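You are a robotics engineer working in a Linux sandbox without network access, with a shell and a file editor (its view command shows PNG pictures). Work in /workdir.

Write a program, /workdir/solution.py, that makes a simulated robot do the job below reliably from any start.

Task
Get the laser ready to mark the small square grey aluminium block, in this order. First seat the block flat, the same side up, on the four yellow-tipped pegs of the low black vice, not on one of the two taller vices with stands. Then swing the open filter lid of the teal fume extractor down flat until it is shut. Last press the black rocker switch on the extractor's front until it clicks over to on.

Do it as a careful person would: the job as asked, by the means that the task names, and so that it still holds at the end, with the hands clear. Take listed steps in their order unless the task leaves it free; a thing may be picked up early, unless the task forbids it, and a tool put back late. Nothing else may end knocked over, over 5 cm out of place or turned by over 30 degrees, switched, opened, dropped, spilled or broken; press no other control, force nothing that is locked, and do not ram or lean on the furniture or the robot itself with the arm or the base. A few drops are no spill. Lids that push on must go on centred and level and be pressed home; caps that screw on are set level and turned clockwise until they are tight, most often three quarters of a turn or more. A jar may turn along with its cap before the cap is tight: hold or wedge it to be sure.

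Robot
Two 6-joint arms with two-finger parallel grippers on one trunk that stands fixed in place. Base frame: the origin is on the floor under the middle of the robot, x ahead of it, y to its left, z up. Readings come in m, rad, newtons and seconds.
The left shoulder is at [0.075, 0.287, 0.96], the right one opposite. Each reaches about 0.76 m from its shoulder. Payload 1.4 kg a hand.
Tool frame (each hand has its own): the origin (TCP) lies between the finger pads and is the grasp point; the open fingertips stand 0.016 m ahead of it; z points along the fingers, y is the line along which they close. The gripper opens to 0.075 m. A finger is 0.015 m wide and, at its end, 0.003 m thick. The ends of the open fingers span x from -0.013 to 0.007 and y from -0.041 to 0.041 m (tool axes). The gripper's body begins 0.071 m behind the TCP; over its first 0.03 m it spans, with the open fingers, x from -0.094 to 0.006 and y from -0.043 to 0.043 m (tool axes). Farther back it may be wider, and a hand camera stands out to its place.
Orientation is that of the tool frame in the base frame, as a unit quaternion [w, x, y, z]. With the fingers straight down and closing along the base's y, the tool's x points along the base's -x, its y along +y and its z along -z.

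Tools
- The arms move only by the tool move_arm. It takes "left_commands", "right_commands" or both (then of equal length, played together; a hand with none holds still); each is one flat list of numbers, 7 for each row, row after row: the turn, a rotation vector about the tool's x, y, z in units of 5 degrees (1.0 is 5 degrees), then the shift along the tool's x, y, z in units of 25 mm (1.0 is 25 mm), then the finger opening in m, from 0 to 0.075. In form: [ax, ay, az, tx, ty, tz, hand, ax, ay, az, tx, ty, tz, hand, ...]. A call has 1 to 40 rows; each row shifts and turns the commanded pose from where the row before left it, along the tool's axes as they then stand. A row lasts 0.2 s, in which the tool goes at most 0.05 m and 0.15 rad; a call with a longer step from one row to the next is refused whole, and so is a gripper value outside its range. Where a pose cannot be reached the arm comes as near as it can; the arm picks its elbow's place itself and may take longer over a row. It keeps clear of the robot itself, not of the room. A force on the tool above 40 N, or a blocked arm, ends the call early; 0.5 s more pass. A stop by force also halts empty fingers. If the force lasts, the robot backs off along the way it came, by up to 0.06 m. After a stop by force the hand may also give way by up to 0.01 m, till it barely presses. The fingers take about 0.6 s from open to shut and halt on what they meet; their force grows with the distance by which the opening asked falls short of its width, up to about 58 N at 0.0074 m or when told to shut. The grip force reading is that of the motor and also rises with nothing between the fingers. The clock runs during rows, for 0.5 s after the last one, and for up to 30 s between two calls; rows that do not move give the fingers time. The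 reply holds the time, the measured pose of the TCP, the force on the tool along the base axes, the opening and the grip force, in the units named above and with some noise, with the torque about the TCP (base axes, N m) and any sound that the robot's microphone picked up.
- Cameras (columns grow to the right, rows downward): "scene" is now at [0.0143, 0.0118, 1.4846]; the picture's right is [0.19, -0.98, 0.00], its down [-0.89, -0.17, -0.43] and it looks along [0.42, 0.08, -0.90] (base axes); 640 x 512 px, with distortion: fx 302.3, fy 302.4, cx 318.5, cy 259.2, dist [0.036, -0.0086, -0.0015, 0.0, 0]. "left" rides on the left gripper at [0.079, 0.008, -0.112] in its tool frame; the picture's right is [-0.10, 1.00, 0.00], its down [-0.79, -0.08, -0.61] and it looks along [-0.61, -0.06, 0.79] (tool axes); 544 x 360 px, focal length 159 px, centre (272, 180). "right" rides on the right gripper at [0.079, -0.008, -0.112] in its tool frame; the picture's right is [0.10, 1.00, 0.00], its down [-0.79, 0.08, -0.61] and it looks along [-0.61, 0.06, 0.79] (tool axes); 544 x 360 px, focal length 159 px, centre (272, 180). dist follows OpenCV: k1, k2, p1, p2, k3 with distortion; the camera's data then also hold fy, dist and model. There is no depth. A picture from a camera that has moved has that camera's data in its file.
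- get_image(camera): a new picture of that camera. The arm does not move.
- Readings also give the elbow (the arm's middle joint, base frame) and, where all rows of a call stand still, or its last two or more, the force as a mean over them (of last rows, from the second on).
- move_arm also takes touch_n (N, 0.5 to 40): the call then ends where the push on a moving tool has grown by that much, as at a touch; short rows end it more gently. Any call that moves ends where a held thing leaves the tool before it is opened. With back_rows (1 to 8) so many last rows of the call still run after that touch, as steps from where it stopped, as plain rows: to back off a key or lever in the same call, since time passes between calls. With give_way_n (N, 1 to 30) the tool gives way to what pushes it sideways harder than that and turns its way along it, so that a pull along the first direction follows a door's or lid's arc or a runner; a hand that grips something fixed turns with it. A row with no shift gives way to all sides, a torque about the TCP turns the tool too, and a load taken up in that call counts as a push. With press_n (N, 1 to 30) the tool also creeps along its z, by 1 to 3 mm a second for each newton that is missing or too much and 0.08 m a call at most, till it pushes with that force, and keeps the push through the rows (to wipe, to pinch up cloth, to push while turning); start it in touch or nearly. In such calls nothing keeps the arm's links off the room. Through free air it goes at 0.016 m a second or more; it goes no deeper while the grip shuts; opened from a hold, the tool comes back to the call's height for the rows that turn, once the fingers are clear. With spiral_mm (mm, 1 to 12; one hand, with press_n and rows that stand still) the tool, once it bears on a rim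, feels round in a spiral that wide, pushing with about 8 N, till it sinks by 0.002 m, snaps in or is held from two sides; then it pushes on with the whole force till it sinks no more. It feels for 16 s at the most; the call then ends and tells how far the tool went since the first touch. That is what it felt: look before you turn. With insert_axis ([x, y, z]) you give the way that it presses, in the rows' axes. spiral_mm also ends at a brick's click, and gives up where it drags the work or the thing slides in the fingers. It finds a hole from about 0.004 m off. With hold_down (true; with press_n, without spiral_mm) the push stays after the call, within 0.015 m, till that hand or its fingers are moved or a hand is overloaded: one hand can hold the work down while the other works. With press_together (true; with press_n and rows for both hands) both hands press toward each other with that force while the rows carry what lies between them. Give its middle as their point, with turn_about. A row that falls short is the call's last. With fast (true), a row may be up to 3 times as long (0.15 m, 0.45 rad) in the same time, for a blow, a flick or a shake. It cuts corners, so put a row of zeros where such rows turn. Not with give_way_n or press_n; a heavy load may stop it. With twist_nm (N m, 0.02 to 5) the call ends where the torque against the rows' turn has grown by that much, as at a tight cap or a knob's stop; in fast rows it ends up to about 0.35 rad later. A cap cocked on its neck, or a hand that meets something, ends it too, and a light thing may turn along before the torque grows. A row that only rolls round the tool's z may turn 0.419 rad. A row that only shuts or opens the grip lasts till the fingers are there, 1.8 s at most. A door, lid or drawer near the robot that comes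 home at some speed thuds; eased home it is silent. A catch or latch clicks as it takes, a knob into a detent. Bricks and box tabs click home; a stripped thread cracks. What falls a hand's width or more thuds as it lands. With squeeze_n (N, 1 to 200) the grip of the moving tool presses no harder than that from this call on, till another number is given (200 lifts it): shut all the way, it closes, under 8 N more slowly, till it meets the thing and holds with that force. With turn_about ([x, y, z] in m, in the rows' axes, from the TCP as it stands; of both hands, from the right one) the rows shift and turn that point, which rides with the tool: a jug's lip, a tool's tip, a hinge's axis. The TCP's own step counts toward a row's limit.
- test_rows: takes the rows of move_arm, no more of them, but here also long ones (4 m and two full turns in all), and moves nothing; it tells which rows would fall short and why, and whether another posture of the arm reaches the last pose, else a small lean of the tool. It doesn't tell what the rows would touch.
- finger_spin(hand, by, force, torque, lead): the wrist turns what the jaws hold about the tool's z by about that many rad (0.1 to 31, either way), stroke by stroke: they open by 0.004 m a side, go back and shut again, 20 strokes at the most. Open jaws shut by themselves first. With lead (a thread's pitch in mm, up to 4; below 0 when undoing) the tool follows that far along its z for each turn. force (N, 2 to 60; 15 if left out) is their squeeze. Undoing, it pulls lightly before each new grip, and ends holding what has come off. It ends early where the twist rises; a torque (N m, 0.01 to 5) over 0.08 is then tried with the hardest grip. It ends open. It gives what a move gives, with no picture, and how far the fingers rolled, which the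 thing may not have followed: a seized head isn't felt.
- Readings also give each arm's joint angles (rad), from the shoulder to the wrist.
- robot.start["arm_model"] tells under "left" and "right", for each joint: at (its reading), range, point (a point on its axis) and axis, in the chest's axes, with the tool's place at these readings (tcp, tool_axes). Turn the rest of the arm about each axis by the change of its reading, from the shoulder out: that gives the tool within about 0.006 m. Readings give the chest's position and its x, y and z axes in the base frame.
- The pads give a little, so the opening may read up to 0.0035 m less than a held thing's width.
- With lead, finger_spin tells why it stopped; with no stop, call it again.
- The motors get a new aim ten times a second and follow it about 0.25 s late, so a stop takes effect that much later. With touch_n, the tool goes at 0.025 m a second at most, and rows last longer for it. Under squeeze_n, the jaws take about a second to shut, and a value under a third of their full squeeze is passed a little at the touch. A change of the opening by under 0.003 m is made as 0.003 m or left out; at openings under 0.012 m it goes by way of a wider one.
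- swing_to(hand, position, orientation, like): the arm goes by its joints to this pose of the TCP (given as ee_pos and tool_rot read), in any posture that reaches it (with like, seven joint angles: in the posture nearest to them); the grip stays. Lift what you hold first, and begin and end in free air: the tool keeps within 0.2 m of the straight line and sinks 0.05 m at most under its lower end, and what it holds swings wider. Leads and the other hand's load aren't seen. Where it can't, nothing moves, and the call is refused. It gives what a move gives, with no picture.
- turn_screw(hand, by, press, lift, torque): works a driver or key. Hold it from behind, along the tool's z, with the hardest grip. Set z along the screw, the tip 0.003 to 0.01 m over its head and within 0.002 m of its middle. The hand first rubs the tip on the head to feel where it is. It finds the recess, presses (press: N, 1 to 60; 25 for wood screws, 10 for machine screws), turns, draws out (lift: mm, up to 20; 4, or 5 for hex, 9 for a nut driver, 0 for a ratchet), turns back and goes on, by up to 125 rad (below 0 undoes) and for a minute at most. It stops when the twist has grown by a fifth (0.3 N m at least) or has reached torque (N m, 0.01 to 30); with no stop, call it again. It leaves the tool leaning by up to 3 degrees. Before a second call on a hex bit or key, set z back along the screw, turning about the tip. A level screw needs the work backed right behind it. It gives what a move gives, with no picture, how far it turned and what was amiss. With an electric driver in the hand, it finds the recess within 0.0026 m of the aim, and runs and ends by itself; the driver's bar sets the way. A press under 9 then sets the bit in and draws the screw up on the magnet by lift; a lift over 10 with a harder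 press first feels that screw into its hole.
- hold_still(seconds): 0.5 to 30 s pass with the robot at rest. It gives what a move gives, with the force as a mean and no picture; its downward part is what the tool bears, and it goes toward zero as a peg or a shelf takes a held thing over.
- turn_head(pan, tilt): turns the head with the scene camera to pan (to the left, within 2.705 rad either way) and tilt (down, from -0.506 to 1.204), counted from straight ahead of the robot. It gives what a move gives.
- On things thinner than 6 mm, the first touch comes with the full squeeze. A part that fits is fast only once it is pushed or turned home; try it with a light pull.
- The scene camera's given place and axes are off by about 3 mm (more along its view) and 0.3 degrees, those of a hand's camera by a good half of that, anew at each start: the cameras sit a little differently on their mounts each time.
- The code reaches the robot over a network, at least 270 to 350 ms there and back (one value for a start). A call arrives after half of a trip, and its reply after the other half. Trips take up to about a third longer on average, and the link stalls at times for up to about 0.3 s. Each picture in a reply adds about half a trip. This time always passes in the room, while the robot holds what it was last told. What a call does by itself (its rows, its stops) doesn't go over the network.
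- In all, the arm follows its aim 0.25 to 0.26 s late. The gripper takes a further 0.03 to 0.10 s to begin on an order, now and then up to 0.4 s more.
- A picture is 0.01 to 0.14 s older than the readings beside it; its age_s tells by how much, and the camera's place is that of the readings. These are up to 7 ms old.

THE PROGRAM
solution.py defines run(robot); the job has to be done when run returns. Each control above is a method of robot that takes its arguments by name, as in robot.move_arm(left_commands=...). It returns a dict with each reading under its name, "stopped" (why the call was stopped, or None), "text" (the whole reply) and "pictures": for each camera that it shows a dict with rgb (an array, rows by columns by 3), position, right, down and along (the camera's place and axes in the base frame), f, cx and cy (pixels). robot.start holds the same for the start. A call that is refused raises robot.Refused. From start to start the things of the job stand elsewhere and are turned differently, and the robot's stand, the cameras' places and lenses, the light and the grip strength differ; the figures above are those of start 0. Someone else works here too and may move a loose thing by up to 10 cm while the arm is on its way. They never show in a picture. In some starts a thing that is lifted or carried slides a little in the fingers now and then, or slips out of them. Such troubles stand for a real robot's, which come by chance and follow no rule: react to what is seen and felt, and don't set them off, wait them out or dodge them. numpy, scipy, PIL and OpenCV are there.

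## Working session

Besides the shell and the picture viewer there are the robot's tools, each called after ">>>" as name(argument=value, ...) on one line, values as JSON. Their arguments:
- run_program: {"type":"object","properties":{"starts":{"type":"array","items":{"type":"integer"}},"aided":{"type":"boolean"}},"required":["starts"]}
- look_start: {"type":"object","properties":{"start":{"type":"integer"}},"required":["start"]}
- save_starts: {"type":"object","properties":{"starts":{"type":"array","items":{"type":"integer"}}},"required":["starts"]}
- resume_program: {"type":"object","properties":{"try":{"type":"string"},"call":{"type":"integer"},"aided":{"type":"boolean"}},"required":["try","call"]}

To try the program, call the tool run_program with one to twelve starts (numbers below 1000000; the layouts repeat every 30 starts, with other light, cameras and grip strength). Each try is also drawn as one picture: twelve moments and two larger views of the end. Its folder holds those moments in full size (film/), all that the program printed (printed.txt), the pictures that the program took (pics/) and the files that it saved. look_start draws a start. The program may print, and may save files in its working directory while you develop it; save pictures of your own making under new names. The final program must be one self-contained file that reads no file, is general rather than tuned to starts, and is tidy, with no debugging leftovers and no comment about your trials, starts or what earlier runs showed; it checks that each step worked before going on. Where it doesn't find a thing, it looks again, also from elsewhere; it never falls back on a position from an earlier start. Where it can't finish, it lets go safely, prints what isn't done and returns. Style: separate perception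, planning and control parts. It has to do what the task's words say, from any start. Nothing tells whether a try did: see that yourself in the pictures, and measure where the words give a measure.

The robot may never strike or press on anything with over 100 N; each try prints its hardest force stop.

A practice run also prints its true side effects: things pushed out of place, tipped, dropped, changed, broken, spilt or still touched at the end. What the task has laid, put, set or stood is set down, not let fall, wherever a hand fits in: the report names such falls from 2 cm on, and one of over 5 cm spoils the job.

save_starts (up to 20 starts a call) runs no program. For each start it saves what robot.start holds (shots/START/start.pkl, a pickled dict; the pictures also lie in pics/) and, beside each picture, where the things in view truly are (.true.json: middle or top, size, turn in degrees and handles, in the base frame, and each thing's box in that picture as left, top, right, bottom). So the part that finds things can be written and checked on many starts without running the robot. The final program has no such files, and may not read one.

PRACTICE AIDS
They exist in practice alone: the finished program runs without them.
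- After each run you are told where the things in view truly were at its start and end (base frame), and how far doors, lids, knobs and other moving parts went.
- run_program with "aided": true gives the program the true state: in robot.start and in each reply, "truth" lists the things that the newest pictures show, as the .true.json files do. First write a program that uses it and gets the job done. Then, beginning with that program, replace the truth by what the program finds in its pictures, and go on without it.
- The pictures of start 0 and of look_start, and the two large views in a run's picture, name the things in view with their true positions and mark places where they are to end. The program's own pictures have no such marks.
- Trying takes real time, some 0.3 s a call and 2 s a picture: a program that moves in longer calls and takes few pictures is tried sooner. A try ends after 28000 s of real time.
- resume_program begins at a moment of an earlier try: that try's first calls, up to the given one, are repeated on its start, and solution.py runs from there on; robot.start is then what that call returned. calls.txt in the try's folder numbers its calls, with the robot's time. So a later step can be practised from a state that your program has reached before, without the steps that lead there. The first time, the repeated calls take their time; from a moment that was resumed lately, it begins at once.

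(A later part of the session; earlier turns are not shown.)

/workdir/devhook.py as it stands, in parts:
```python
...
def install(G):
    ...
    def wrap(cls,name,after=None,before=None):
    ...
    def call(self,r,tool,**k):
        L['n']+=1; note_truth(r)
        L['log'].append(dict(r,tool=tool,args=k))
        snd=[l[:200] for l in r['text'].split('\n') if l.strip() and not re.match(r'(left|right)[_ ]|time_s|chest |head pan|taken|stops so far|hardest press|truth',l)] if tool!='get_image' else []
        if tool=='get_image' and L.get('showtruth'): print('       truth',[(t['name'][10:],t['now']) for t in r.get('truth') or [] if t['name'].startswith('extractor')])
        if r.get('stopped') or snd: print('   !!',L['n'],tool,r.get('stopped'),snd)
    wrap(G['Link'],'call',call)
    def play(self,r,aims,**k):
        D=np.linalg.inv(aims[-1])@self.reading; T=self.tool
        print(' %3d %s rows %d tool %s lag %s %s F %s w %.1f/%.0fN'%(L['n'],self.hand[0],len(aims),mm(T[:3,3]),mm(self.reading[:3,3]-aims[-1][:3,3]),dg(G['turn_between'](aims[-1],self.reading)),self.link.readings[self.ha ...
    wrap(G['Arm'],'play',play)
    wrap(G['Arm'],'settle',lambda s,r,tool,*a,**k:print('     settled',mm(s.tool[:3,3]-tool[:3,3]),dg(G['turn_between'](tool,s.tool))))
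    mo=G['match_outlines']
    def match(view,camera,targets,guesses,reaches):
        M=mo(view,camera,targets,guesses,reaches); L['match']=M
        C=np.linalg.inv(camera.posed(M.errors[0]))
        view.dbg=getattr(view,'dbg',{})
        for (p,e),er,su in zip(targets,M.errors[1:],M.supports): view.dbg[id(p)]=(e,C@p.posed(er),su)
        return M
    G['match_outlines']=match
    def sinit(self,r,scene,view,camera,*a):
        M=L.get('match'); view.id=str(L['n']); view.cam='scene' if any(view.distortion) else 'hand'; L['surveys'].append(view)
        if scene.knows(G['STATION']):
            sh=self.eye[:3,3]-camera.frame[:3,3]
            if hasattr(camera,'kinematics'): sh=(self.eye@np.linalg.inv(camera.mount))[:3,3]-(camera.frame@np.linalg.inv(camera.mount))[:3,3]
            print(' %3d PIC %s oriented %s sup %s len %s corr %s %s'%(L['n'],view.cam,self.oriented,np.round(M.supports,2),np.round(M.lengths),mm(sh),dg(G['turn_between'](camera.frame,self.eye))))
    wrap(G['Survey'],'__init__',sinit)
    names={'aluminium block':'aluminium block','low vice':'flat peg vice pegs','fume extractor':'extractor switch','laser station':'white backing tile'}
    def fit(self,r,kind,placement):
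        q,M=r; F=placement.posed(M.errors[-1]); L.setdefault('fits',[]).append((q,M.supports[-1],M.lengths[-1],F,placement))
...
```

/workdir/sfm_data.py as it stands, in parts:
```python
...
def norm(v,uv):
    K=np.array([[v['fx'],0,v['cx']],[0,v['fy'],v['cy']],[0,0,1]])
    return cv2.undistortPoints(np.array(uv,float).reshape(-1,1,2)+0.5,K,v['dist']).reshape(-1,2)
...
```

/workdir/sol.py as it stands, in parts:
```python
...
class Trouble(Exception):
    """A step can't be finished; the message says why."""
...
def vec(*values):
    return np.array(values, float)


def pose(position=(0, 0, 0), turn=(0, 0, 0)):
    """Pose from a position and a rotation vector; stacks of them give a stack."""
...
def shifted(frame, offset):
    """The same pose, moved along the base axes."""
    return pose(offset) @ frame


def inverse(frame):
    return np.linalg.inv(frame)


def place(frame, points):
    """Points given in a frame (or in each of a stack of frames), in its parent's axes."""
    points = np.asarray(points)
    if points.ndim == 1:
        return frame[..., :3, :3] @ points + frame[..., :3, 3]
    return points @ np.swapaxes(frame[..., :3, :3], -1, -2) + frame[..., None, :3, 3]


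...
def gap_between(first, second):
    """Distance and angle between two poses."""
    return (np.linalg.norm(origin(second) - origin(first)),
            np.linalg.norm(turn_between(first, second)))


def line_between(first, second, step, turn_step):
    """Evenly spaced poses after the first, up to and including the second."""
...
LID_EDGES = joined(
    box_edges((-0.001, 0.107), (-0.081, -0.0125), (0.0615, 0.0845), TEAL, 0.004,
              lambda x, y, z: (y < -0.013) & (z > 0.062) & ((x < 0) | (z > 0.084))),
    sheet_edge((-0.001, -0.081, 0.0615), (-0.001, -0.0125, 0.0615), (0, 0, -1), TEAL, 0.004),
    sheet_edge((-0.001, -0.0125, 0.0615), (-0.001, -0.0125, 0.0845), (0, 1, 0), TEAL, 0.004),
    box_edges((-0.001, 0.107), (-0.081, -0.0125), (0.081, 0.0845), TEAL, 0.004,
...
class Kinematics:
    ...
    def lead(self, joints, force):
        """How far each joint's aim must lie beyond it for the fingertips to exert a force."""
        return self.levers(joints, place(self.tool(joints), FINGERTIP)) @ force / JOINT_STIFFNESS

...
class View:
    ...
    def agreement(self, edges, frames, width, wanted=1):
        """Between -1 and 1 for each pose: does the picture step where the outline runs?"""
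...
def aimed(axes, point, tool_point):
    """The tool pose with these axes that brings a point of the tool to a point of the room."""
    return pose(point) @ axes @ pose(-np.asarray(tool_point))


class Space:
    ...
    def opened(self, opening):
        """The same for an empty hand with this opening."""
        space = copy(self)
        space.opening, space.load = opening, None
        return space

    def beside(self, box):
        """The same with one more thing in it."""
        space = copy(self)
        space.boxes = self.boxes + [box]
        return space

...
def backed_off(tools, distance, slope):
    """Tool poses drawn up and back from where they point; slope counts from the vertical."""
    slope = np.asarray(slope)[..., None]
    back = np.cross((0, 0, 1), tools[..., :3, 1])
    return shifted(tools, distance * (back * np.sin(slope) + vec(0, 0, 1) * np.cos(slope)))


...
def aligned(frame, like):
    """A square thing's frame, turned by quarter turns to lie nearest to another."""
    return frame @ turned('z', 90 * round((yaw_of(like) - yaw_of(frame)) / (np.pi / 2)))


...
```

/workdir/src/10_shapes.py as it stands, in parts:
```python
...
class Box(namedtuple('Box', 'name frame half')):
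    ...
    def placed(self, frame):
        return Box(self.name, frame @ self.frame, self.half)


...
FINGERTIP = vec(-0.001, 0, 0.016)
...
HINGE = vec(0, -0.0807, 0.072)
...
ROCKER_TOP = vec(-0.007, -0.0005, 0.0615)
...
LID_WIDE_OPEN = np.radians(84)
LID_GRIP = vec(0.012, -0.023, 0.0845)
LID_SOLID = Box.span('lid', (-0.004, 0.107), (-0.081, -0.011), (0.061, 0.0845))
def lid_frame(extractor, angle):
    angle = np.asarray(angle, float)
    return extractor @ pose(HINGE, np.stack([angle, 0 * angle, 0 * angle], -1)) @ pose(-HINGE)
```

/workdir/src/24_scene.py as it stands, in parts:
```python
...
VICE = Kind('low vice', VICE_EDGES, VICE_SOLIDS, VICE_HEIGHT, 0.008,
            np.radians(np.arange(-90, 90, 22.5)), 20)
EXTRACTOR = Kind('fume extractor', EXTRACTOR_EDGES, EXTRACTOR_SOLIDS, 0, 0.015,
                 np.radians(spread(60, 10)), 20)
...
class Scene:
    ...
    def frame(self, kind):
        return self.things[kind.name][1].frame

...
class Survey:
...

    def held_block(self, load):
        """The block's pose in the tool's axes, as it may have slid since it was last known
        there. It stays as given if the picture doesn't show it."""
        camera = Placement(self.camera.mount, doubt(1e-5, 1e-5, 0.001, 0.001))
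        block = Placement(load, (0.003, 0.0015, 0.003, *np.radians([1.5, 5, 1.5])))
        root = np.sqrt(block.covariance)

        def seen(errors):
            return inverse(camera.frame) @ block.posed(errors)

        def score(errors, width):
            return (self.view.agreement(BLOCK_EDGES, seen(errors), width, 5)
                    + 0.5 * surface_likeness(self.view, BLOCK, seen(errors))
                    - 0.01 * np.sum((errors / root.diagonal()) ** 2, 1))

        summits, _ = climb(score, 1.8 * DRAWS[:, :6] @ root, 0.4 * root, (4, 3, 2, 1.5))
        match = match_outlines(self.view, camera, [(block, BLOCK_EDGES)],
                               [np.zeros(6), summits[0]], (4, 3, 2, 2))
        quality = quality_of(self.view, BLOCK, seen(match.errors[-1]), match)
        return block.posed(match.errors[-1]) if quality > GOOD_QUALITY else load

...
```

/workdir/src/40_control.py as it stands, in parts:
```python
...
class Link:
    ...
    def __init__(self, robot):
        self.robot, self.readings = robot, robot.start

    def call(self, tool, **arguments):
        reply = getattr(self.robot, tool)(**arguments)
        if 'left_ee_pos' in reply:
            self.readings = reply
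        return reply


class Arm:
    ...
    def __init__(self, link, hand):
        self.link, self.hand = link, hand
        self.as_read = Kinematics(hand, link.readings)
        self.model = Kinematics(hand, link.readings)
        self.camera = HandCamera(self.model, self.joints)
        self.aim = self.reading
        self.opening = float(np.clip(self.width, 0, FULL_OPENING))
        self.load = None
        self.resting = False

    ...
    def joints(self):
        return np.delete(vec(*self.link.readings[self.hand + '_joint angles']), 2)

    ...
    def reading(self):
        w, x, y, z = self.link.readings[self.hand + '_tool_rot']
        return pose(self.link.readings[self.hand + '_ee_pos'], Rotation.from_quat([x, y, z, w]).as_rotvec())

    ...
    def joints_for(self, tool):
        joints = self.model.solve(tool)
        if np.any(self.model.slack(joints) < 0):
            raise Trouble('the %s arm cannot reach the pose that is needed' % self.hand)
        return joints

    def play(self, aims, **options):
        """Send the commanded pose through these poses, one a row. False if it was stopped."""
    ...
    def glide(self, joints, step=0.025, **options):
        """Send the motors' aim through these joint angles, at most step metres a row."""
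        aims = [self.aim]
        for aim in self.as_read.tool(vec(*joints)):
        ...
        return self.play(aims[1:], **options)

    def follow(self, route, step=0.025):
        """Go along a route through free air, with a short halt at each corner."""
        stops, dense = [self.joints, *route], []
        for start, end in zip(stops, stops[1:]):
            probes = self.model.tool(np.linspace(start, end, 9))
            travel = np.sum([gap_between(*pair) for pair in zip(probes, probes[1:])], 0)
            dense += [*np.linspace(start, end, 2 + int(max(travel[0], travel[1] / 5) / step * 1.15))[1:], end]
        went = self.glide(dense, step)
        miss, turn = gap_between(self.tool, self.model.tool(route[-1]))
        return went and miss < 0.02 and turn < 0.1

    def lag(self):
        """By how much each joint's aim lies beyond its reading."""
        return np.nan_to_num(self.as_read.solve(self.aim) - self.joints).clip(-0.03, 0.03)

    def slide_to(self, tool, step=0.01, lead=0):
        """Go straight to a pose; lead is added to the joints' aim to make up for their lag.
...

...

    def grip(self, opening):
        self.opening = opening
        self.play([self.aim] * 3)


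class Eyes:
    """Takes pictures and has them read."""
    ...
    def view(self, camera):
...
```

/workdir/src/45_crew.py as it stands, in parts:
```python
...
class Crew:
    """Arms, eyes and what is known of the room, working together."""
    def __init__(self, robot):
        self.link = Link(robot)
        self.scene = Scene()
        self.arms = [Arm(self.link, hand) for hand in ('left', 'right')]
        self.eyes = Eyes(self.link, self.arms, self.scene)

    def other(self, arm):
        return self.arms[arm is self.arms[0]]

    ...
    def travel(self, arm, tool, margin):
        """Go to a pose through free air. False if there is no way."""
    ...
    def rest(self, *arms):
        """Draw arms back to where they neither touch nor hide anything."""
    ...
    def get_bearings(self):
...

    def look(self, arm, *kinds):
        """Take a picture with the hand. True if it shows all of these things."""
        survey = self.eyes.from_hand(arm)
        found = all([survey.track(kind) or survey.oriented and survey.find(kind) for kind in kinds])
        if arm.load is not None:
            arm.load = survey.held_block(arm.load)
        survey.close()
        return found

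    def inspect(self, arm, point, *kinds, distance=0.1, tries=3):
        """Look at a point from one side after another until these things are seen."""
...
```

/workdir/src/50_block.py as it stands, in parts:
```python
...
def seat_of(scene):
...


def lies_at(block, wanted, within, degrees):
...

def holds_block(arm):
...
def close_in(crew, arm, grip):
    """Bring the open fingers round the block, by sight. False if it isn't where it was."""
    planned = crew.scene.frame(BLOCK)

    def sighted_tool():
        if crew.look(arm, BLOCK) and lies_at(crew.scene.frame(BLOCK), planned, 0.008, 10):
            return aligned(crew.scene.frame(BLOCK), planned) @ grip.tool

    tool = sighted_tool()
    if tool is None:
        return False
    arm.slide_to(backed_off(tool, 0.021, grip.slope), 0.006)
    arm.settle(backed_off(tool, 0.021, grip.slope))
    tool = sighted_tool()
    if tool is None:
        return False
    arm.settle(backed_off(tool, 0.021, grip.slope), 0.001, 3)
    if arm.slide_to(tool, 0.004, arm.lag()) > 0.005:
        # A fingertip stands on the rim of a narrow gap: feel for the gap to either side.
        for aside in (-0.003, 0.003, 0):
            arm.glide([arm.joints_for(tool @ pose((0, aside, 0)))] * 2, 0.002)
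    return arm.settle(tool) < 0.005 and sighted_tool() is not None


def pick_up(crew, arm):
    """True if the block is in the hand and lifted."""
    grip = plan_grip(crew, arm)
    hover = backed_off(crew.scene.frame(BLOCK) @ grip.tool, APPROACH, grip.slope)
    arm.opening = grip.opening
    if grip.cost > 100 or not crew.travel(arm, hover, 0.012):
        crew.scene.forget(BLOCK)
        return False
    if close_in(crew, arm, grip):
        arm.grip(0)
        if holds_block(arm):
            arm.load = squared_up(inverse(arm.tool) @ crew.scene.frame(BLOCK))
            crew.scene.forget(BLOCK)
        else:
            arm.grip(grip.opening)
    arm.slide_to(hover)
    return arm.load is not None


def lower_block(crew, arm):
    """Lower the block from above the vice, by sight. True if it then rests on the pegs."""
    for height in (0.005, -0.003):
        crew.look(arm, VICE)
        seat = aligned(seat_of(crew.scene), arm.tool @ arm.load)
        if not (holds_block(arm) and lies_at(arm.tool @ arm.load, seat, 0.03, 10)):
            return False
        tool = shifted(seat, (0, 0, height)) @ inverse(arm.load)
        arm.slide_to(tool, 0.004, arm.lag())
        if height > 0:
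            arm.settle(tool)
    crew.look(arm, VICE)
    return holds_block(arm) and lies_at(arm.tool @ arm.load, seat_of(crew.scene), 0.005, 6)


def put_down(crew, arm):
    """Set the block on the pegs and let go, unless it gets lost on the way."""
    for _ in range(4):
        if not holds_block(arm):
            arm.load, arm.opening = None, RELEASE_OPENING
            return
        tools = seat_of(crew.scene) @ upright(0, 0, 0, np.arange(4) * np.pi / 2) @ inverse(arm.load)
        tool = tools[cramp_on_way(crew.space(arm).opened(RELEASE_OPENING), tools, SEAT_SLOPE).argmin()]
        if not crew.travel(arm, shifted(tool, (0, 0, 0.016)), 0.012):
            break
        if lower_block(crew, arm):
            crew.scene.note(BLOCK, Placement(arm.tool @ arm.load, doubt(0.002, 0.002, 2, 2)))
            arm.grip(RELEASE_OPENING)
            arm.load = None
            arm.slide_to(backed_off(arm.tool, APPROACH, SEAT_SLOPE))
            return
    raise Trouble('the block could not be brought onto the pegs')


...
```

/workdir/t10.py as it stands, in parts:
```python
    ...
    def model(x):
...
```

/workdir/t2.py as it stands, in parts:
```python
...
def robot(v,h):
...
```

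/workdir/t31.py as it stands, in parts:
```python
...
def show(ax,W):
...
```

View /workdir/v/m.png

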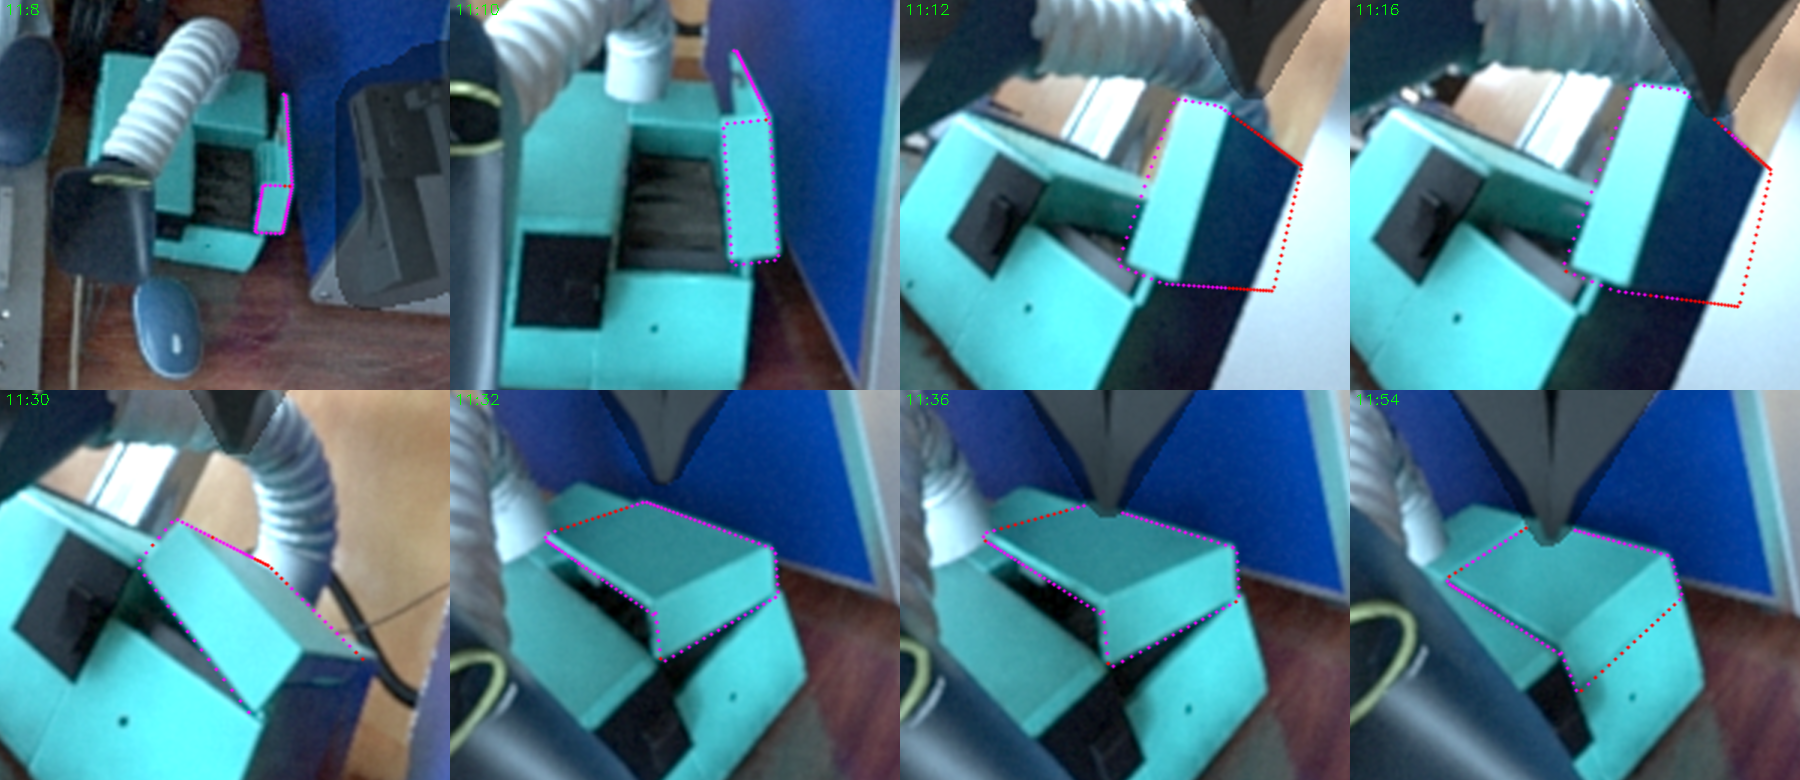

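```bash
cd /workdir; python - <<'E'
def sub(p,a,b,n=1):
    s=open(p).read(); assert s.count(a)>=1,(p,a); open(p,'w').write(s.replace(a,b)) 
sub('src/10_shapes.py',"LID_GRIP = vec(0.012, -0.023, 0.0845)","LID_GRIP = vec(0.012, -0.027, 0.0845)")
sub('src/24_scene.py','''    def held_block(self, load):''','''    def lid_angle(self):
        """How far the extractor's lid stands open, to about five degrees; None if it doesn't show."""
        angles = np.radians(np.arange(0, 91))
        frames = inverse(self.eye) @ lid_frame(self.scene.frame(EXTRACTOR), angles)
        scores = self.view.agreement(LID_EDGES, frames, 1.5, 5)
        return angles[scores.argmax()] if scores.max() > 0.3 else None

    def held_block(self, load):''')
sub('src/40_control.py','''        self.robot, self.readings = robot, robot.start
''','''        self.robot, self.readings = robot, robot.start
        self.clicks = 0
''')
sub('src/40_control.py','''            self.readings = reply
''','''            self.readings = reply
        self.clicks += 'click' in str(reply.get('heard'))
''')
sub('src/40_control.py','''        self.load = None
        self.resting''','''        self.lead = np.zeros(6)
        self.load = None
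        self.resting''')
s=open('src/40_control.py').read()
a=s.index('    def lag(self):'); b=s.index('    def grip(self, opening):')
s=s[:a]+'''    def slide_to(self, tool):
        """Go straight to a pose."""
        self.lead = np.zeros(6)
        self.glide(self.joints_for(line_between(self.tool, tool, 0.008, 0.04)), 0.016)

    def creep_to(self, tool, step=0.004, within=0.002):
        """Go straight to a pose in short moves, learning on the way by how much the aim has to
        lead the soft joints. Gives the distance by which the pose was missed."""
        goals = self.joints_for(line_between(self.tool, tool, step, 5 * step))
        for count, goal in enumerate([*goals, goals[-1], goals[-1]], 1):
            self.glide([goal + self.lead])
            self.lead = (self.lead + 0.5 * (goal - self.joints)).clip(-0.025, 0.025)
            if count >= len(goals) and gap_between(self.tool, tool)[0] < within:
                break
        return gap_between(self.tool, tool)[0]

    def push(self, tool, force):
        """Aim so far beyond a pose that the fingertips, if held up there, exert this force."""
        goal = self.joints_for(tool)
        self.glide([goal + self.lead + self.model.lead(goal, force)] * 2, 0.006)

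'''+s[b:]
s=s.replace("        went = self.glide(dense, step)\n","        self.lead = np.zeros(6)\n        went = self.glide(dense, step)\n")
open('src/40_control.py','w').write(s)
sub('src/45_crew.py','''        if arm.load is not None:
            arm.load = survey.held_block(arm.load)
''','''        if arm.load is not None:
            arm.load = survey.held_block(arm.load)
        self.survey = survey
''')
sub('src/45_crew.py','''        self.eyes = Eyes(self.link, self.arms, self.scene)
''','''        self.eyes = Eyes(self.link, self.arms, self.scene)
        self.survey = None
''')
s=open('src/50_block.py').read()
a=s.index('    tool = sighted_tool()\n    if tool is None:\n        return False\n    arm.slide_to'); b=s.index('def pick_up')
s=s[:a]+'''    for distance in (0.022, 0):
        tool = sighted_tool()
        if tool is None:
            return False
        miss = arm.creep_to(backed_off(tool, distance, grip.slope), 0.004, 0.0015 if distance else 0.003)
    if miss > 0.005:
        # A fingertip stands on the rim of a narrow gap: feel for the gap to either side.
        for aside in (-0.003, 0.003, 0):
            arm.glide([arm.joints_for(tool @ pose((0, aside, 0)))] * 2, 0.002)
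        miss = gap_between(arm.tool, tool)[0]
    return miss < 0.005 and sighted_tool() is not None


'''+s[b:]
a=s.index('    for height in (0.005, -0.003):'); b=s.index('def put_down')
s=s[:a]+'''    def sighted_seat(within, degrees):
        if crew.look(arm, VICE) and holds_block(arm):
            seat = aligned(seat_of(crew.scene), arm.tool @ arm.load)
            return seat if lies_at(arm.tool @ arm.load, seat, within, degrees) else None

    for height, step, within in ((0.006, 0.004, 0.002), (-0.001, 0.0025, 0.003)):
        seat = sighted_seat(0.035, 10)
        if seat is None:
            return False
        arm.creep_to(shifted(seat, (0, 0, height)) @ inverse(arm.load), step, within)
    return sighted_seat(0.004, 6) is not None


'''+s[b:]
s=s.replace("shifted(tool, (0, 0, 0.016))","shifted(tool, (0, 0, 0.022))")
open('src/50_block.py','w').write(s)
E
cat > src/60_lid.py <<'E'


# =============================================================================
# Step 2: the lid
# =============================================================================

MOST_FORCE = 32
STANDOFF = 0.06
NEARLY_SHUT = np.radians(10)


def lid_point(extractor, angle, standoff):
    return place(lid_frame(extractor, angle), LID_GRIP + (0, 0, standoff))


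def angle_under(extractor, tip):
    """The angle that the lid has if the fingertips lie on it."""
    ends = vec(place(inverse(extractor), tip), LID_GRIP + (0, 0, 0.003)) - HINGE
    return np.subtract(*np.arctan2(ends[:, 2], ends[:, 1]))


def plan_stroke(crew, arm):
    """The angle to push the lid to next, and how. It is swung from the side, where there is
    little room, and then pressed home from above."""
    start, extractor = crew.scene.lid_angle, crew.scene.frame(EXTRACTOR)
    space = crew.space(arm, 'lid').opened(0)

    def stroke(end):
        legs = [(space.beside(LID_SOLID.placed(lid_frame(extractor, angle))), lid_point(extractor, angle, 0.01))
                for angle in np.linspace(start, end, 3)]
        push = best_push(legs, vec(0, 0, -1), 0 if end else 80)
        return push._replace(cost=push.cost + 10 * end), end

    ends = (NEARLY_SHUT, start / 2) if start > 2.5 * NEARLY_SHUT else (0,)
    return min(map(stroke, ends), key=lambda plan: plan[0].cost)


def see_lid(crew, arm):
    """Bring the lid's angle up to date: from where the hand is, else from further off."""
    def angle_seen():
        return crew.survey.lid_angle()

    angle = angle_seen() if crew.look(arm, EXTRACTOR) else None
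    if angle is None and crew.inspect(arm, lid_point(crew.scene.frame(EXTRACTOR), 0, 0), EXTRACTOR):
        angle = angle_seen()
    if angle is None:
        raise Trouble('could not see the filter lid')
    crew.scene.lid_angle = angle


def reach_to(crew, arm, axes, point_of):
    """Bring the shut fingertips, by sight, to a point that goes with the extractor's frame.
    False if they haven't got there."""
    def tool(back):
        return aimed(axes, point_of(crew.scene.frame(EXTRACTOR)), FINGERTIP + (0, 0, back))

    arm.opening = 0
    planned = crew.scene.frame(EXTRACTOR)
    if not crew.travel(arm, tool(STANDOFF), 0.012):
        return False
    for back in (0.03, 0):
        if not (crew.look(arm, EXTRACTOR) and lies_at(crew.scene.frame(EXTRACTOR), planned, 0.01, 5)):
            return False
        miss = arm.creep_to(tool(back), 0.005)
    return miss < 0.003


def draw_back(arm):
    arm.push(arm.tool, np.zeros(3))
    arm.slide_to(arm.tool @ pose((0, 0, -STANDOFF)))


def swing_lid(crew, arm, axes, end):
    """Push the lid round its hinge, no harder than it takes, to an angle or until its catch clicks."""
    scene, clicks, force = crew.scene, crew.link.clicks, 0
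    extractor = scene.frame(EXTRACTOR)
    angle = angle_under(extractor, arm.tip)
    while force <= MOST_FORCE and crew.link.clicks == clicks and not (end and angle < end + 0.1):
        before, goal = angle, max(angle - 0.25, end)
        arm.push(aimed(axes, lid_point(extractor, goal, 0.003), FINGERTIP),
                 -force * lid_frame(extractor, goal)[:3, 2])
        angle = angle_under(extractor, arm.tip)
        if np.linalg.norm(arm.tip - lid_point(extractor, angle, 0.003)) > 0.012:
            break
        if angle > before - 0.06:
            force += 2 + force / 6
    scene.lid_angle = np.clip(angle, 0, scene.lid_angle)


def shut_lid(crew):
    scene, clicks = crew.scene, crew.link.clicks
    crew.rest(*crew.arms)
    arm = min(crew.arms, key=lambda arm: plan_stroke(crew, arm)[0].cost)
    crew.inspect(arm, lid_point(scene.frame(EXTRACTOR), 0, 0), EXTRACTOR, distance=0.12)
    for _ in range(7):
        see_lid(crew, arm)
        if crew.link.clicks > clicks and scene.lid_angle < NEARLY_SHUT:
            scene.lid_angle = 0
            return
        push, end = plan_stroke(crew, arm)
        if reach_to(crew, arm, push.axes, lambda frame: lid_point(frame, scene.lid_angle, 0.01)):
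            swing_lid(crew, arm, push.axes, end)
        draw_back(arm)
    raise Trouble('the filter lid did not click shut')
E
cat > src/70_switch.py <<'E'


# =============================================================================
# Step 3: the switch
# =============================================================================

def plan_press(crew, arm):
    extractor = crew.scene.frame(EXTRACTOR)
    return best_push([(crew.space(arm).opened(0), place(extractor, ROCKER_TOP - (0.004, 0, 0)))],
                     extractor[:3, 0], 40)


def press_rocker(crew, arm, axes, point):
    """Press ever harder on a point of the extractor's front. True if the rocker clicks over;
    False as soon as the fingertips slip or the extractor gives way."""
    extractor, clicks = crew.scene.frame(EXTRACTOR), crew.link.clicks
    tool = aimed(axes, place(extractor, point), FINGERTIP)
    arm.creep_to(tool, 0.003, 0.004)
    force = 1
    while force <= MOST_FORCE and crew.link.clicks == clicks:
        arm.push(tool, force * extractor[:3, 0])
        depth, aside, rise = place(inverse(extractor), arm.tip) - point
        if depth > 0.008 or np.hypot(aside, rise) > 0.005:
            break
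        force += 1 + force / 6
    return crew.link.clicks > clicks


def switch_on(crew):
    arm = min(crew.arms, key=lambda arm: plan_press(crew, arm).cost + 3 * arm.resting)
    crew.rest(crew.other(arm))
    for rise in (0, -0.003, 0.003, 0, -0.002, 0.002):
        point = ROCKER_TOP + (0, 0, rise)
        axes = plan_press(crew, arm).axes
        clicked = (reach_to(crew, arm, axes, lambda frame: place(frame, point) - 0.006 * axes[:3, 2])
                   and press_rocker(crew, arm, axes, point))
        draw_back(arm)
        if clicked:
            return
    raise Trouble('the rocker did not click over')
E
cat > x_ext.py <<'E'

def run(robot):
    crew=Crew(robot); crew.get_bearings(); shut_lid(crew); switch_on(crew); crew.rest(*crew.arms)
E
python - <<'E'
p='/workdir/devhook.py'; s=open(p).read()
a=s.index("    def play(self,r,aims,**k):"); b=s.index("    mo=G['match_outlines']")
s=s[:a]+'''    def play(self,r,aims,**k):
        if L.get('quiet'): return
        D=np.linalg.inv(aims[-1])@self.reading; T=self.tool
        print(' %3d %s rows %d tool %s lag %s %s F %s w %.1f/%.0fN'%(L['n'],self.hand[0],len(aims),mm(T[:3,3]),mm(self.reading[:3,3]-aims[-1][:3,3]),dg(G['turn_between'](aims[-1],self.reading)),self.link.readings[self.hand+'_ft_force'],self.width*1000,self.link.readings[self.hand+'_finger_force']))
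    wrap(G['Arm'],'play',play)
    def crept(s,r,tool,*a,**k):
        L['quiet']=False; print(' %3d %s crept %d calls to %s miss %s %s F %s'%(L['n'],s.hand[0],L['n']-L['n0'],mm(tool[:3,3]),mm(s.tool[:3,3]-tool[:3,3]),dg(G['turn_between'](tool,s.tool)),s.link.readings[s.hand+'_ft_force']))
    wrap(G['Arm'],'creep_to',crept,lambda s,*a,**k:L.update(quiet=True,n0=L['n']))
    def pushed(s,r,tool,force):
        L['quiet']=False; E=L['crew'].scene.frame(G['EXTRACTOR']); t=''
        if L.get('showtruth'):
            x=s.link.call('get_image',camera=s.hand); t=[(t['name'][10:16],t['now']) for t in x.get('truth') or [] if t['name'] in('extractor filter lid','extractor switch')]
        print(' %3d %s push %.1f tipE %s aim off %s F %s %s'%(L['n'],s.hand[0],np.linalg.norm(force),mm(G['place'](np.linalg.inv(E),s.tip)),mm(s.aim[:3,3]-s.reading[:3,3]),s.link.readings.get(s.hand+'_ft_force'),t))
    wrap(G['Arm'],'push',pushed,lambda s,*a,**k:L.update(quiet=True))
    wrap(G['Crew'],'__init__',lambda s,*a:L.update(crew=s))
    wrap(G['Survey'],'lid_angle',lambda s,r:print('       lid seen',r if r is None else dg(r),[t['now'] for t in [L['truth'].get('extractor filter lid')] if t]))
    bp=G['best_push']
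    def best_push(*a,**k):
        r=bp(*a,**k); z=r.axes[:3,2]; yaw=np.arctan2(z[1],z[0]); pitch=np.arccos(-z[2])
        print('     push cost %.1f yaw %.0f pitch %.0f roll %.0f'%(r.cost,*np.degrees([yaw-a[0][0][0].heading,pitch,G['turn_between'](G['pointing'](yaw,pitch),r.axes)[2]]))); return r
    G['best_push']=best_push
'''+s[b:]
s=s.replace("""        if tool=='get_image' and L.get('showtruth'): print('       truth',[(t['name'][10:],t['now']) for t in r.get('truth') or [] if t['name'].startswith('extractor')])\n""","")
open(p,'w').write(s)
E
./mk.sh x_ext.py
```

```text
(no output)
```

>>> run_program(starts=[0], aided=true)

```text
start 0: the program ran to its end; ended at 307 s after 215 calls; force stops 0; side effects: none; picture: runs/013_start0/film.png
truly, at the start (base frame, m): aluminium block middle [0.358, 0.334, 0.76], turned 75.0 degrees; flat peg vice pegs top [0.42, 0.224, 0.824], turned -90.0 degrees; extractor filter lid middle [0.57, -0.251, 0.854], turned to 80.0 degrees (shut 0.0, open 88.0); extractor switch middle [0.526, -0.163, 0.804], turned to -12.0 degrees (shut -12.0, open 12.0); lens cap middle [0.472, 0.129, 1.09], turned -90.0 degrees; flat peg vice screw middle [0.42, 0.177, 0.802], turned to 0.0 degrees (shut 0.0, open 360.0); key strap middle [0.494, -0.297, 1.098]; flat peg vice jaw middle [0.42, 0.204, 0.811], slid to -0.0 (shut -0.018, open 0.002); mouse menu button middle [0.433, -0.154, 0.775], slid to -0.0 (shut 0.0, open 0.001); mouse click button middle [0.436, -0.177, 0.775], slid to -0.0 (shut 0.0, open 0.001); flat peg vice middle [0.42, 0.222, 0.811], turned -90.0 degrees; laser key middle [0.472, -0.35, 1.113], turned to -0.0 degrees (shut 0.0, open 90.0); wireless mouse middle [0.453, -0.164, 0.767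], turned -83.0 degrees; wooden stick middle [0.439, -0.082, 0.753], turned -90.0 degrees; long hex key middle [0.454, -0.097, 0.752], turned -90.0 degrees; white backing tile middle [0.492, 0.156, 0.78], turned -90.0 degrees
truly, at the end (base frame, m): aluminium block middle [0.358, 0.334, 0.76], turned 75.0 degrees; flat peg vice pegs top [0.42, 0.224, 0.824], turned -90.0 degrees; extractor filter lid middle [0.573, -0.217, 0.831], turned to -0.0 degrees (shut 0.0, open 88.0); extractor switch middle [0.526, -0.163, 0.804], turned to -11.7 degrees (shut -12.0, open 12.0); mouse menu button middle [0.433, -0.154, 0.775], slid to -0.0 (shut 0.0, open 0.001); mouse click button middle [0.436, -0.177, 0.775], slid to -0.0 (shut 0.0, open 0.001); mouse wheel middle [0.429, -0.167, 0.772], turned to -0.0 degrees (shut 0.0, open 360.0); wireless mouse middle [0.453, -0.164, 0.767], turned -83.0 degrees; short hex key middle [0.467, -0.102, 0.752], turned -90.0 degrees; long hex key middle [0.454, -0.097, 0.752], turned -90.0 degrees; wooden stick middle [0.439, -0.082, 0.753], turned -90.0 degrees; extractor hose middle [0.62, -0.156, 0.902], turned to -0.0 degrees (shut -25.0, open 22.0); fume extractor middle [0.626, -0.172, 0.792], turned -95.0 degrees; tray side clamp middle [0.491, 0.309, 0.976], slid to 0.0 (shut 0.0, open 0.064); laptop tray middle [0.532, 0.512, 0.985], turned to -0.0 degrees (shut 0.0, open 40.0); glasses case lid middle [0.677, -0.016, 0.821], turned to -0.0 degrees (shut 0.0, open 95.0)
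truly, parts that move: extractor filter lid turns from 0 (shut) to 88 (open) degrees: 80 at the start, -0 to 80 on the way, -0 at the end; extractor switch turns from -12 (shut) to 12 (open) degrees: -12 at the start, -12 to -11.5 on the way, -11.7 at the end; flat peg vice screw turns from 0 (shut) to 360 (open) degrees: 0 at the start, 0 to 0 on the way, 0 at the end; flat peg vice jaw slides from -18 (shut) to 2 (open) mm: -0 at the start, -0 to -0 on the way, -0 at the end; mouse menu button slides from 0 (shut) to 1 (open) mm: -0 at the start, -0 to -0 on the way, -0 at the end; mouse click button slides from 0 (shut) to 1 (open) mm: -0 at the start, -0 to -0 on the way, -0 at the end; laser key turns from 0 (shut) to 90 (open) degrees: -0 at the start, -0 to -0 on the way, -0 at the end; tray side clamp slides from 0 (shut) to 64 (open) mm: 0 at the start, 0 to 0 on the way, 0 at the end
] aim off [ 9.6 -1.6 14.9] F [-3.9, 0.6, -0.4] 
 188 r push 7.0 tipE [-5.1 -4.8 56.5] aim off [13.2 -3.4 21.5] F [-7.0, 0.7, 1.4] 
<- press_rocker False
 189 r push 0.0 tipE [-6.1 -4.3 54.3] aim off [ 0.2 -0.3 -2.2] F [-1.5, -0.9, 2.9] 
 190 r rows 8 tool [ 457.8 -160.9  826.6] lag [ 0.7 -1.5 -5.7] [ 0.9  0.2 -0.8] F [1.7, -0.1, -3.7] w 0.0/41N
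     push cost 5.4 yaw -7 pitch 69 roll 90
     route 1 room [17.4 13.9]
 191 r rows 2 tool [ 451.2 -157.4  838. ] lag [ 0.4 -1.9 -4.6] [ 0.8  0.2 -0.7] F [1.8, -1.1, -3.0] w 0.0/41N
 192 PIC hand oriented True sup [0.43 0.96] len [50. 25.] corr [-0.5 -0.7 -1.2] [-0.  -0.  -0.2]
       ok  fume extractor q 0.96 sup 0.96 len 27 at [ 534.6 -164.6  750.1] yaw -5.5 tilt 0.2 | off [0.3 1.3] 
 198 r crept 6 calls to [ 479.2 -157.9  831.9] miss [-0.1  1.   1.2] [-0.1 -0.1 -0.1] F [-1.8, 0.0, 1.4]
 199 PIC hand oriented True sup [0.41 0.92] len [35. 21.] corr [0.3 0.7 0.5] [ 0.1 -0.   0.1]
       ok  fume extractor q 0.92 sup 0.92 len 20 at [ 534.3 -165.   750. ] yaw -5.3 tilt 0.1 | off [-0.   0.8] 
 207 r crept 8 calls to [ 506.8 -161.6  821.3] miss [0.8 0.7 0.6] [-0.3  0.   0. ] F [-1.3, -0.4, 2.7]
-> press_rocker cpu 17.4
 209 r crept 2 calls to [ 512.4 -162.3  819.2] miss [-0.5 -0.6 -0.6] [-0.1 -0.2 -0.1] F [-2.7, -0.4, 2.2]
 210 r push 1.0 tipE [-7.  -2.1 62.7] aim off [3.4 0.7 2.3] F [-1.8, -0.6, 0.4] 
 211 r push 2.2 tipE [-7.4 -1.6 61.8] aim off [ 5.8 -0.4  6.1] F [-3.7, 0.3, 2.0] 
 212 r push 3.5 tipE [-7.2 -3.4 60.7] aim off [ 8.4 -0.9 10.9] F [-3.6, -0.6, 0.0] 
 213 r push 5.1 tipE [-6.4 -4.5 59.9] aim off [11.4 -2.  17.2] F [-4.4, -0.4, 2.3] 
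<- press_rocker False
 214 r push 0.0 tipE [-6.9 -4.  58.2] aim off [ 0.9  0.6 -0.9] F [-0.5, 0.3, 2.0] 
 215 r rows 8 tool [ 456.9 -160.8  829.4] lag [-0.3 -1.2 -7.3] [ 0.9 -0.1 -1.1] F [2.1, 0.2, -3.5] w 0.0/41N
Traceback (most recent call last):
  File "/workdir/devhook.py", line 106, in logged
    try: run(robot)
         ~~~^^^^^^^
  File "solution.py", line 1609, in run
    crew=Crew(robot); crew.get_bearings(); shut_lid(crew); switch_on(crew); crew.rest(*crew.arms)
                                                           ~~~~~~~~~^^^^^^
  File "/workdir/devhook.py", line 81, in w
    print('->',name,'cpu %.1f'%time.process_time()); r=f(*a,**k)
                                                       ~^^^^^^^^
  File "solution.py", line 1596, in switch_on
    raise Trouble('the rocker did not click over')
<run_path>.Trouble: the rocker did not click over
END cpu 17.5
```

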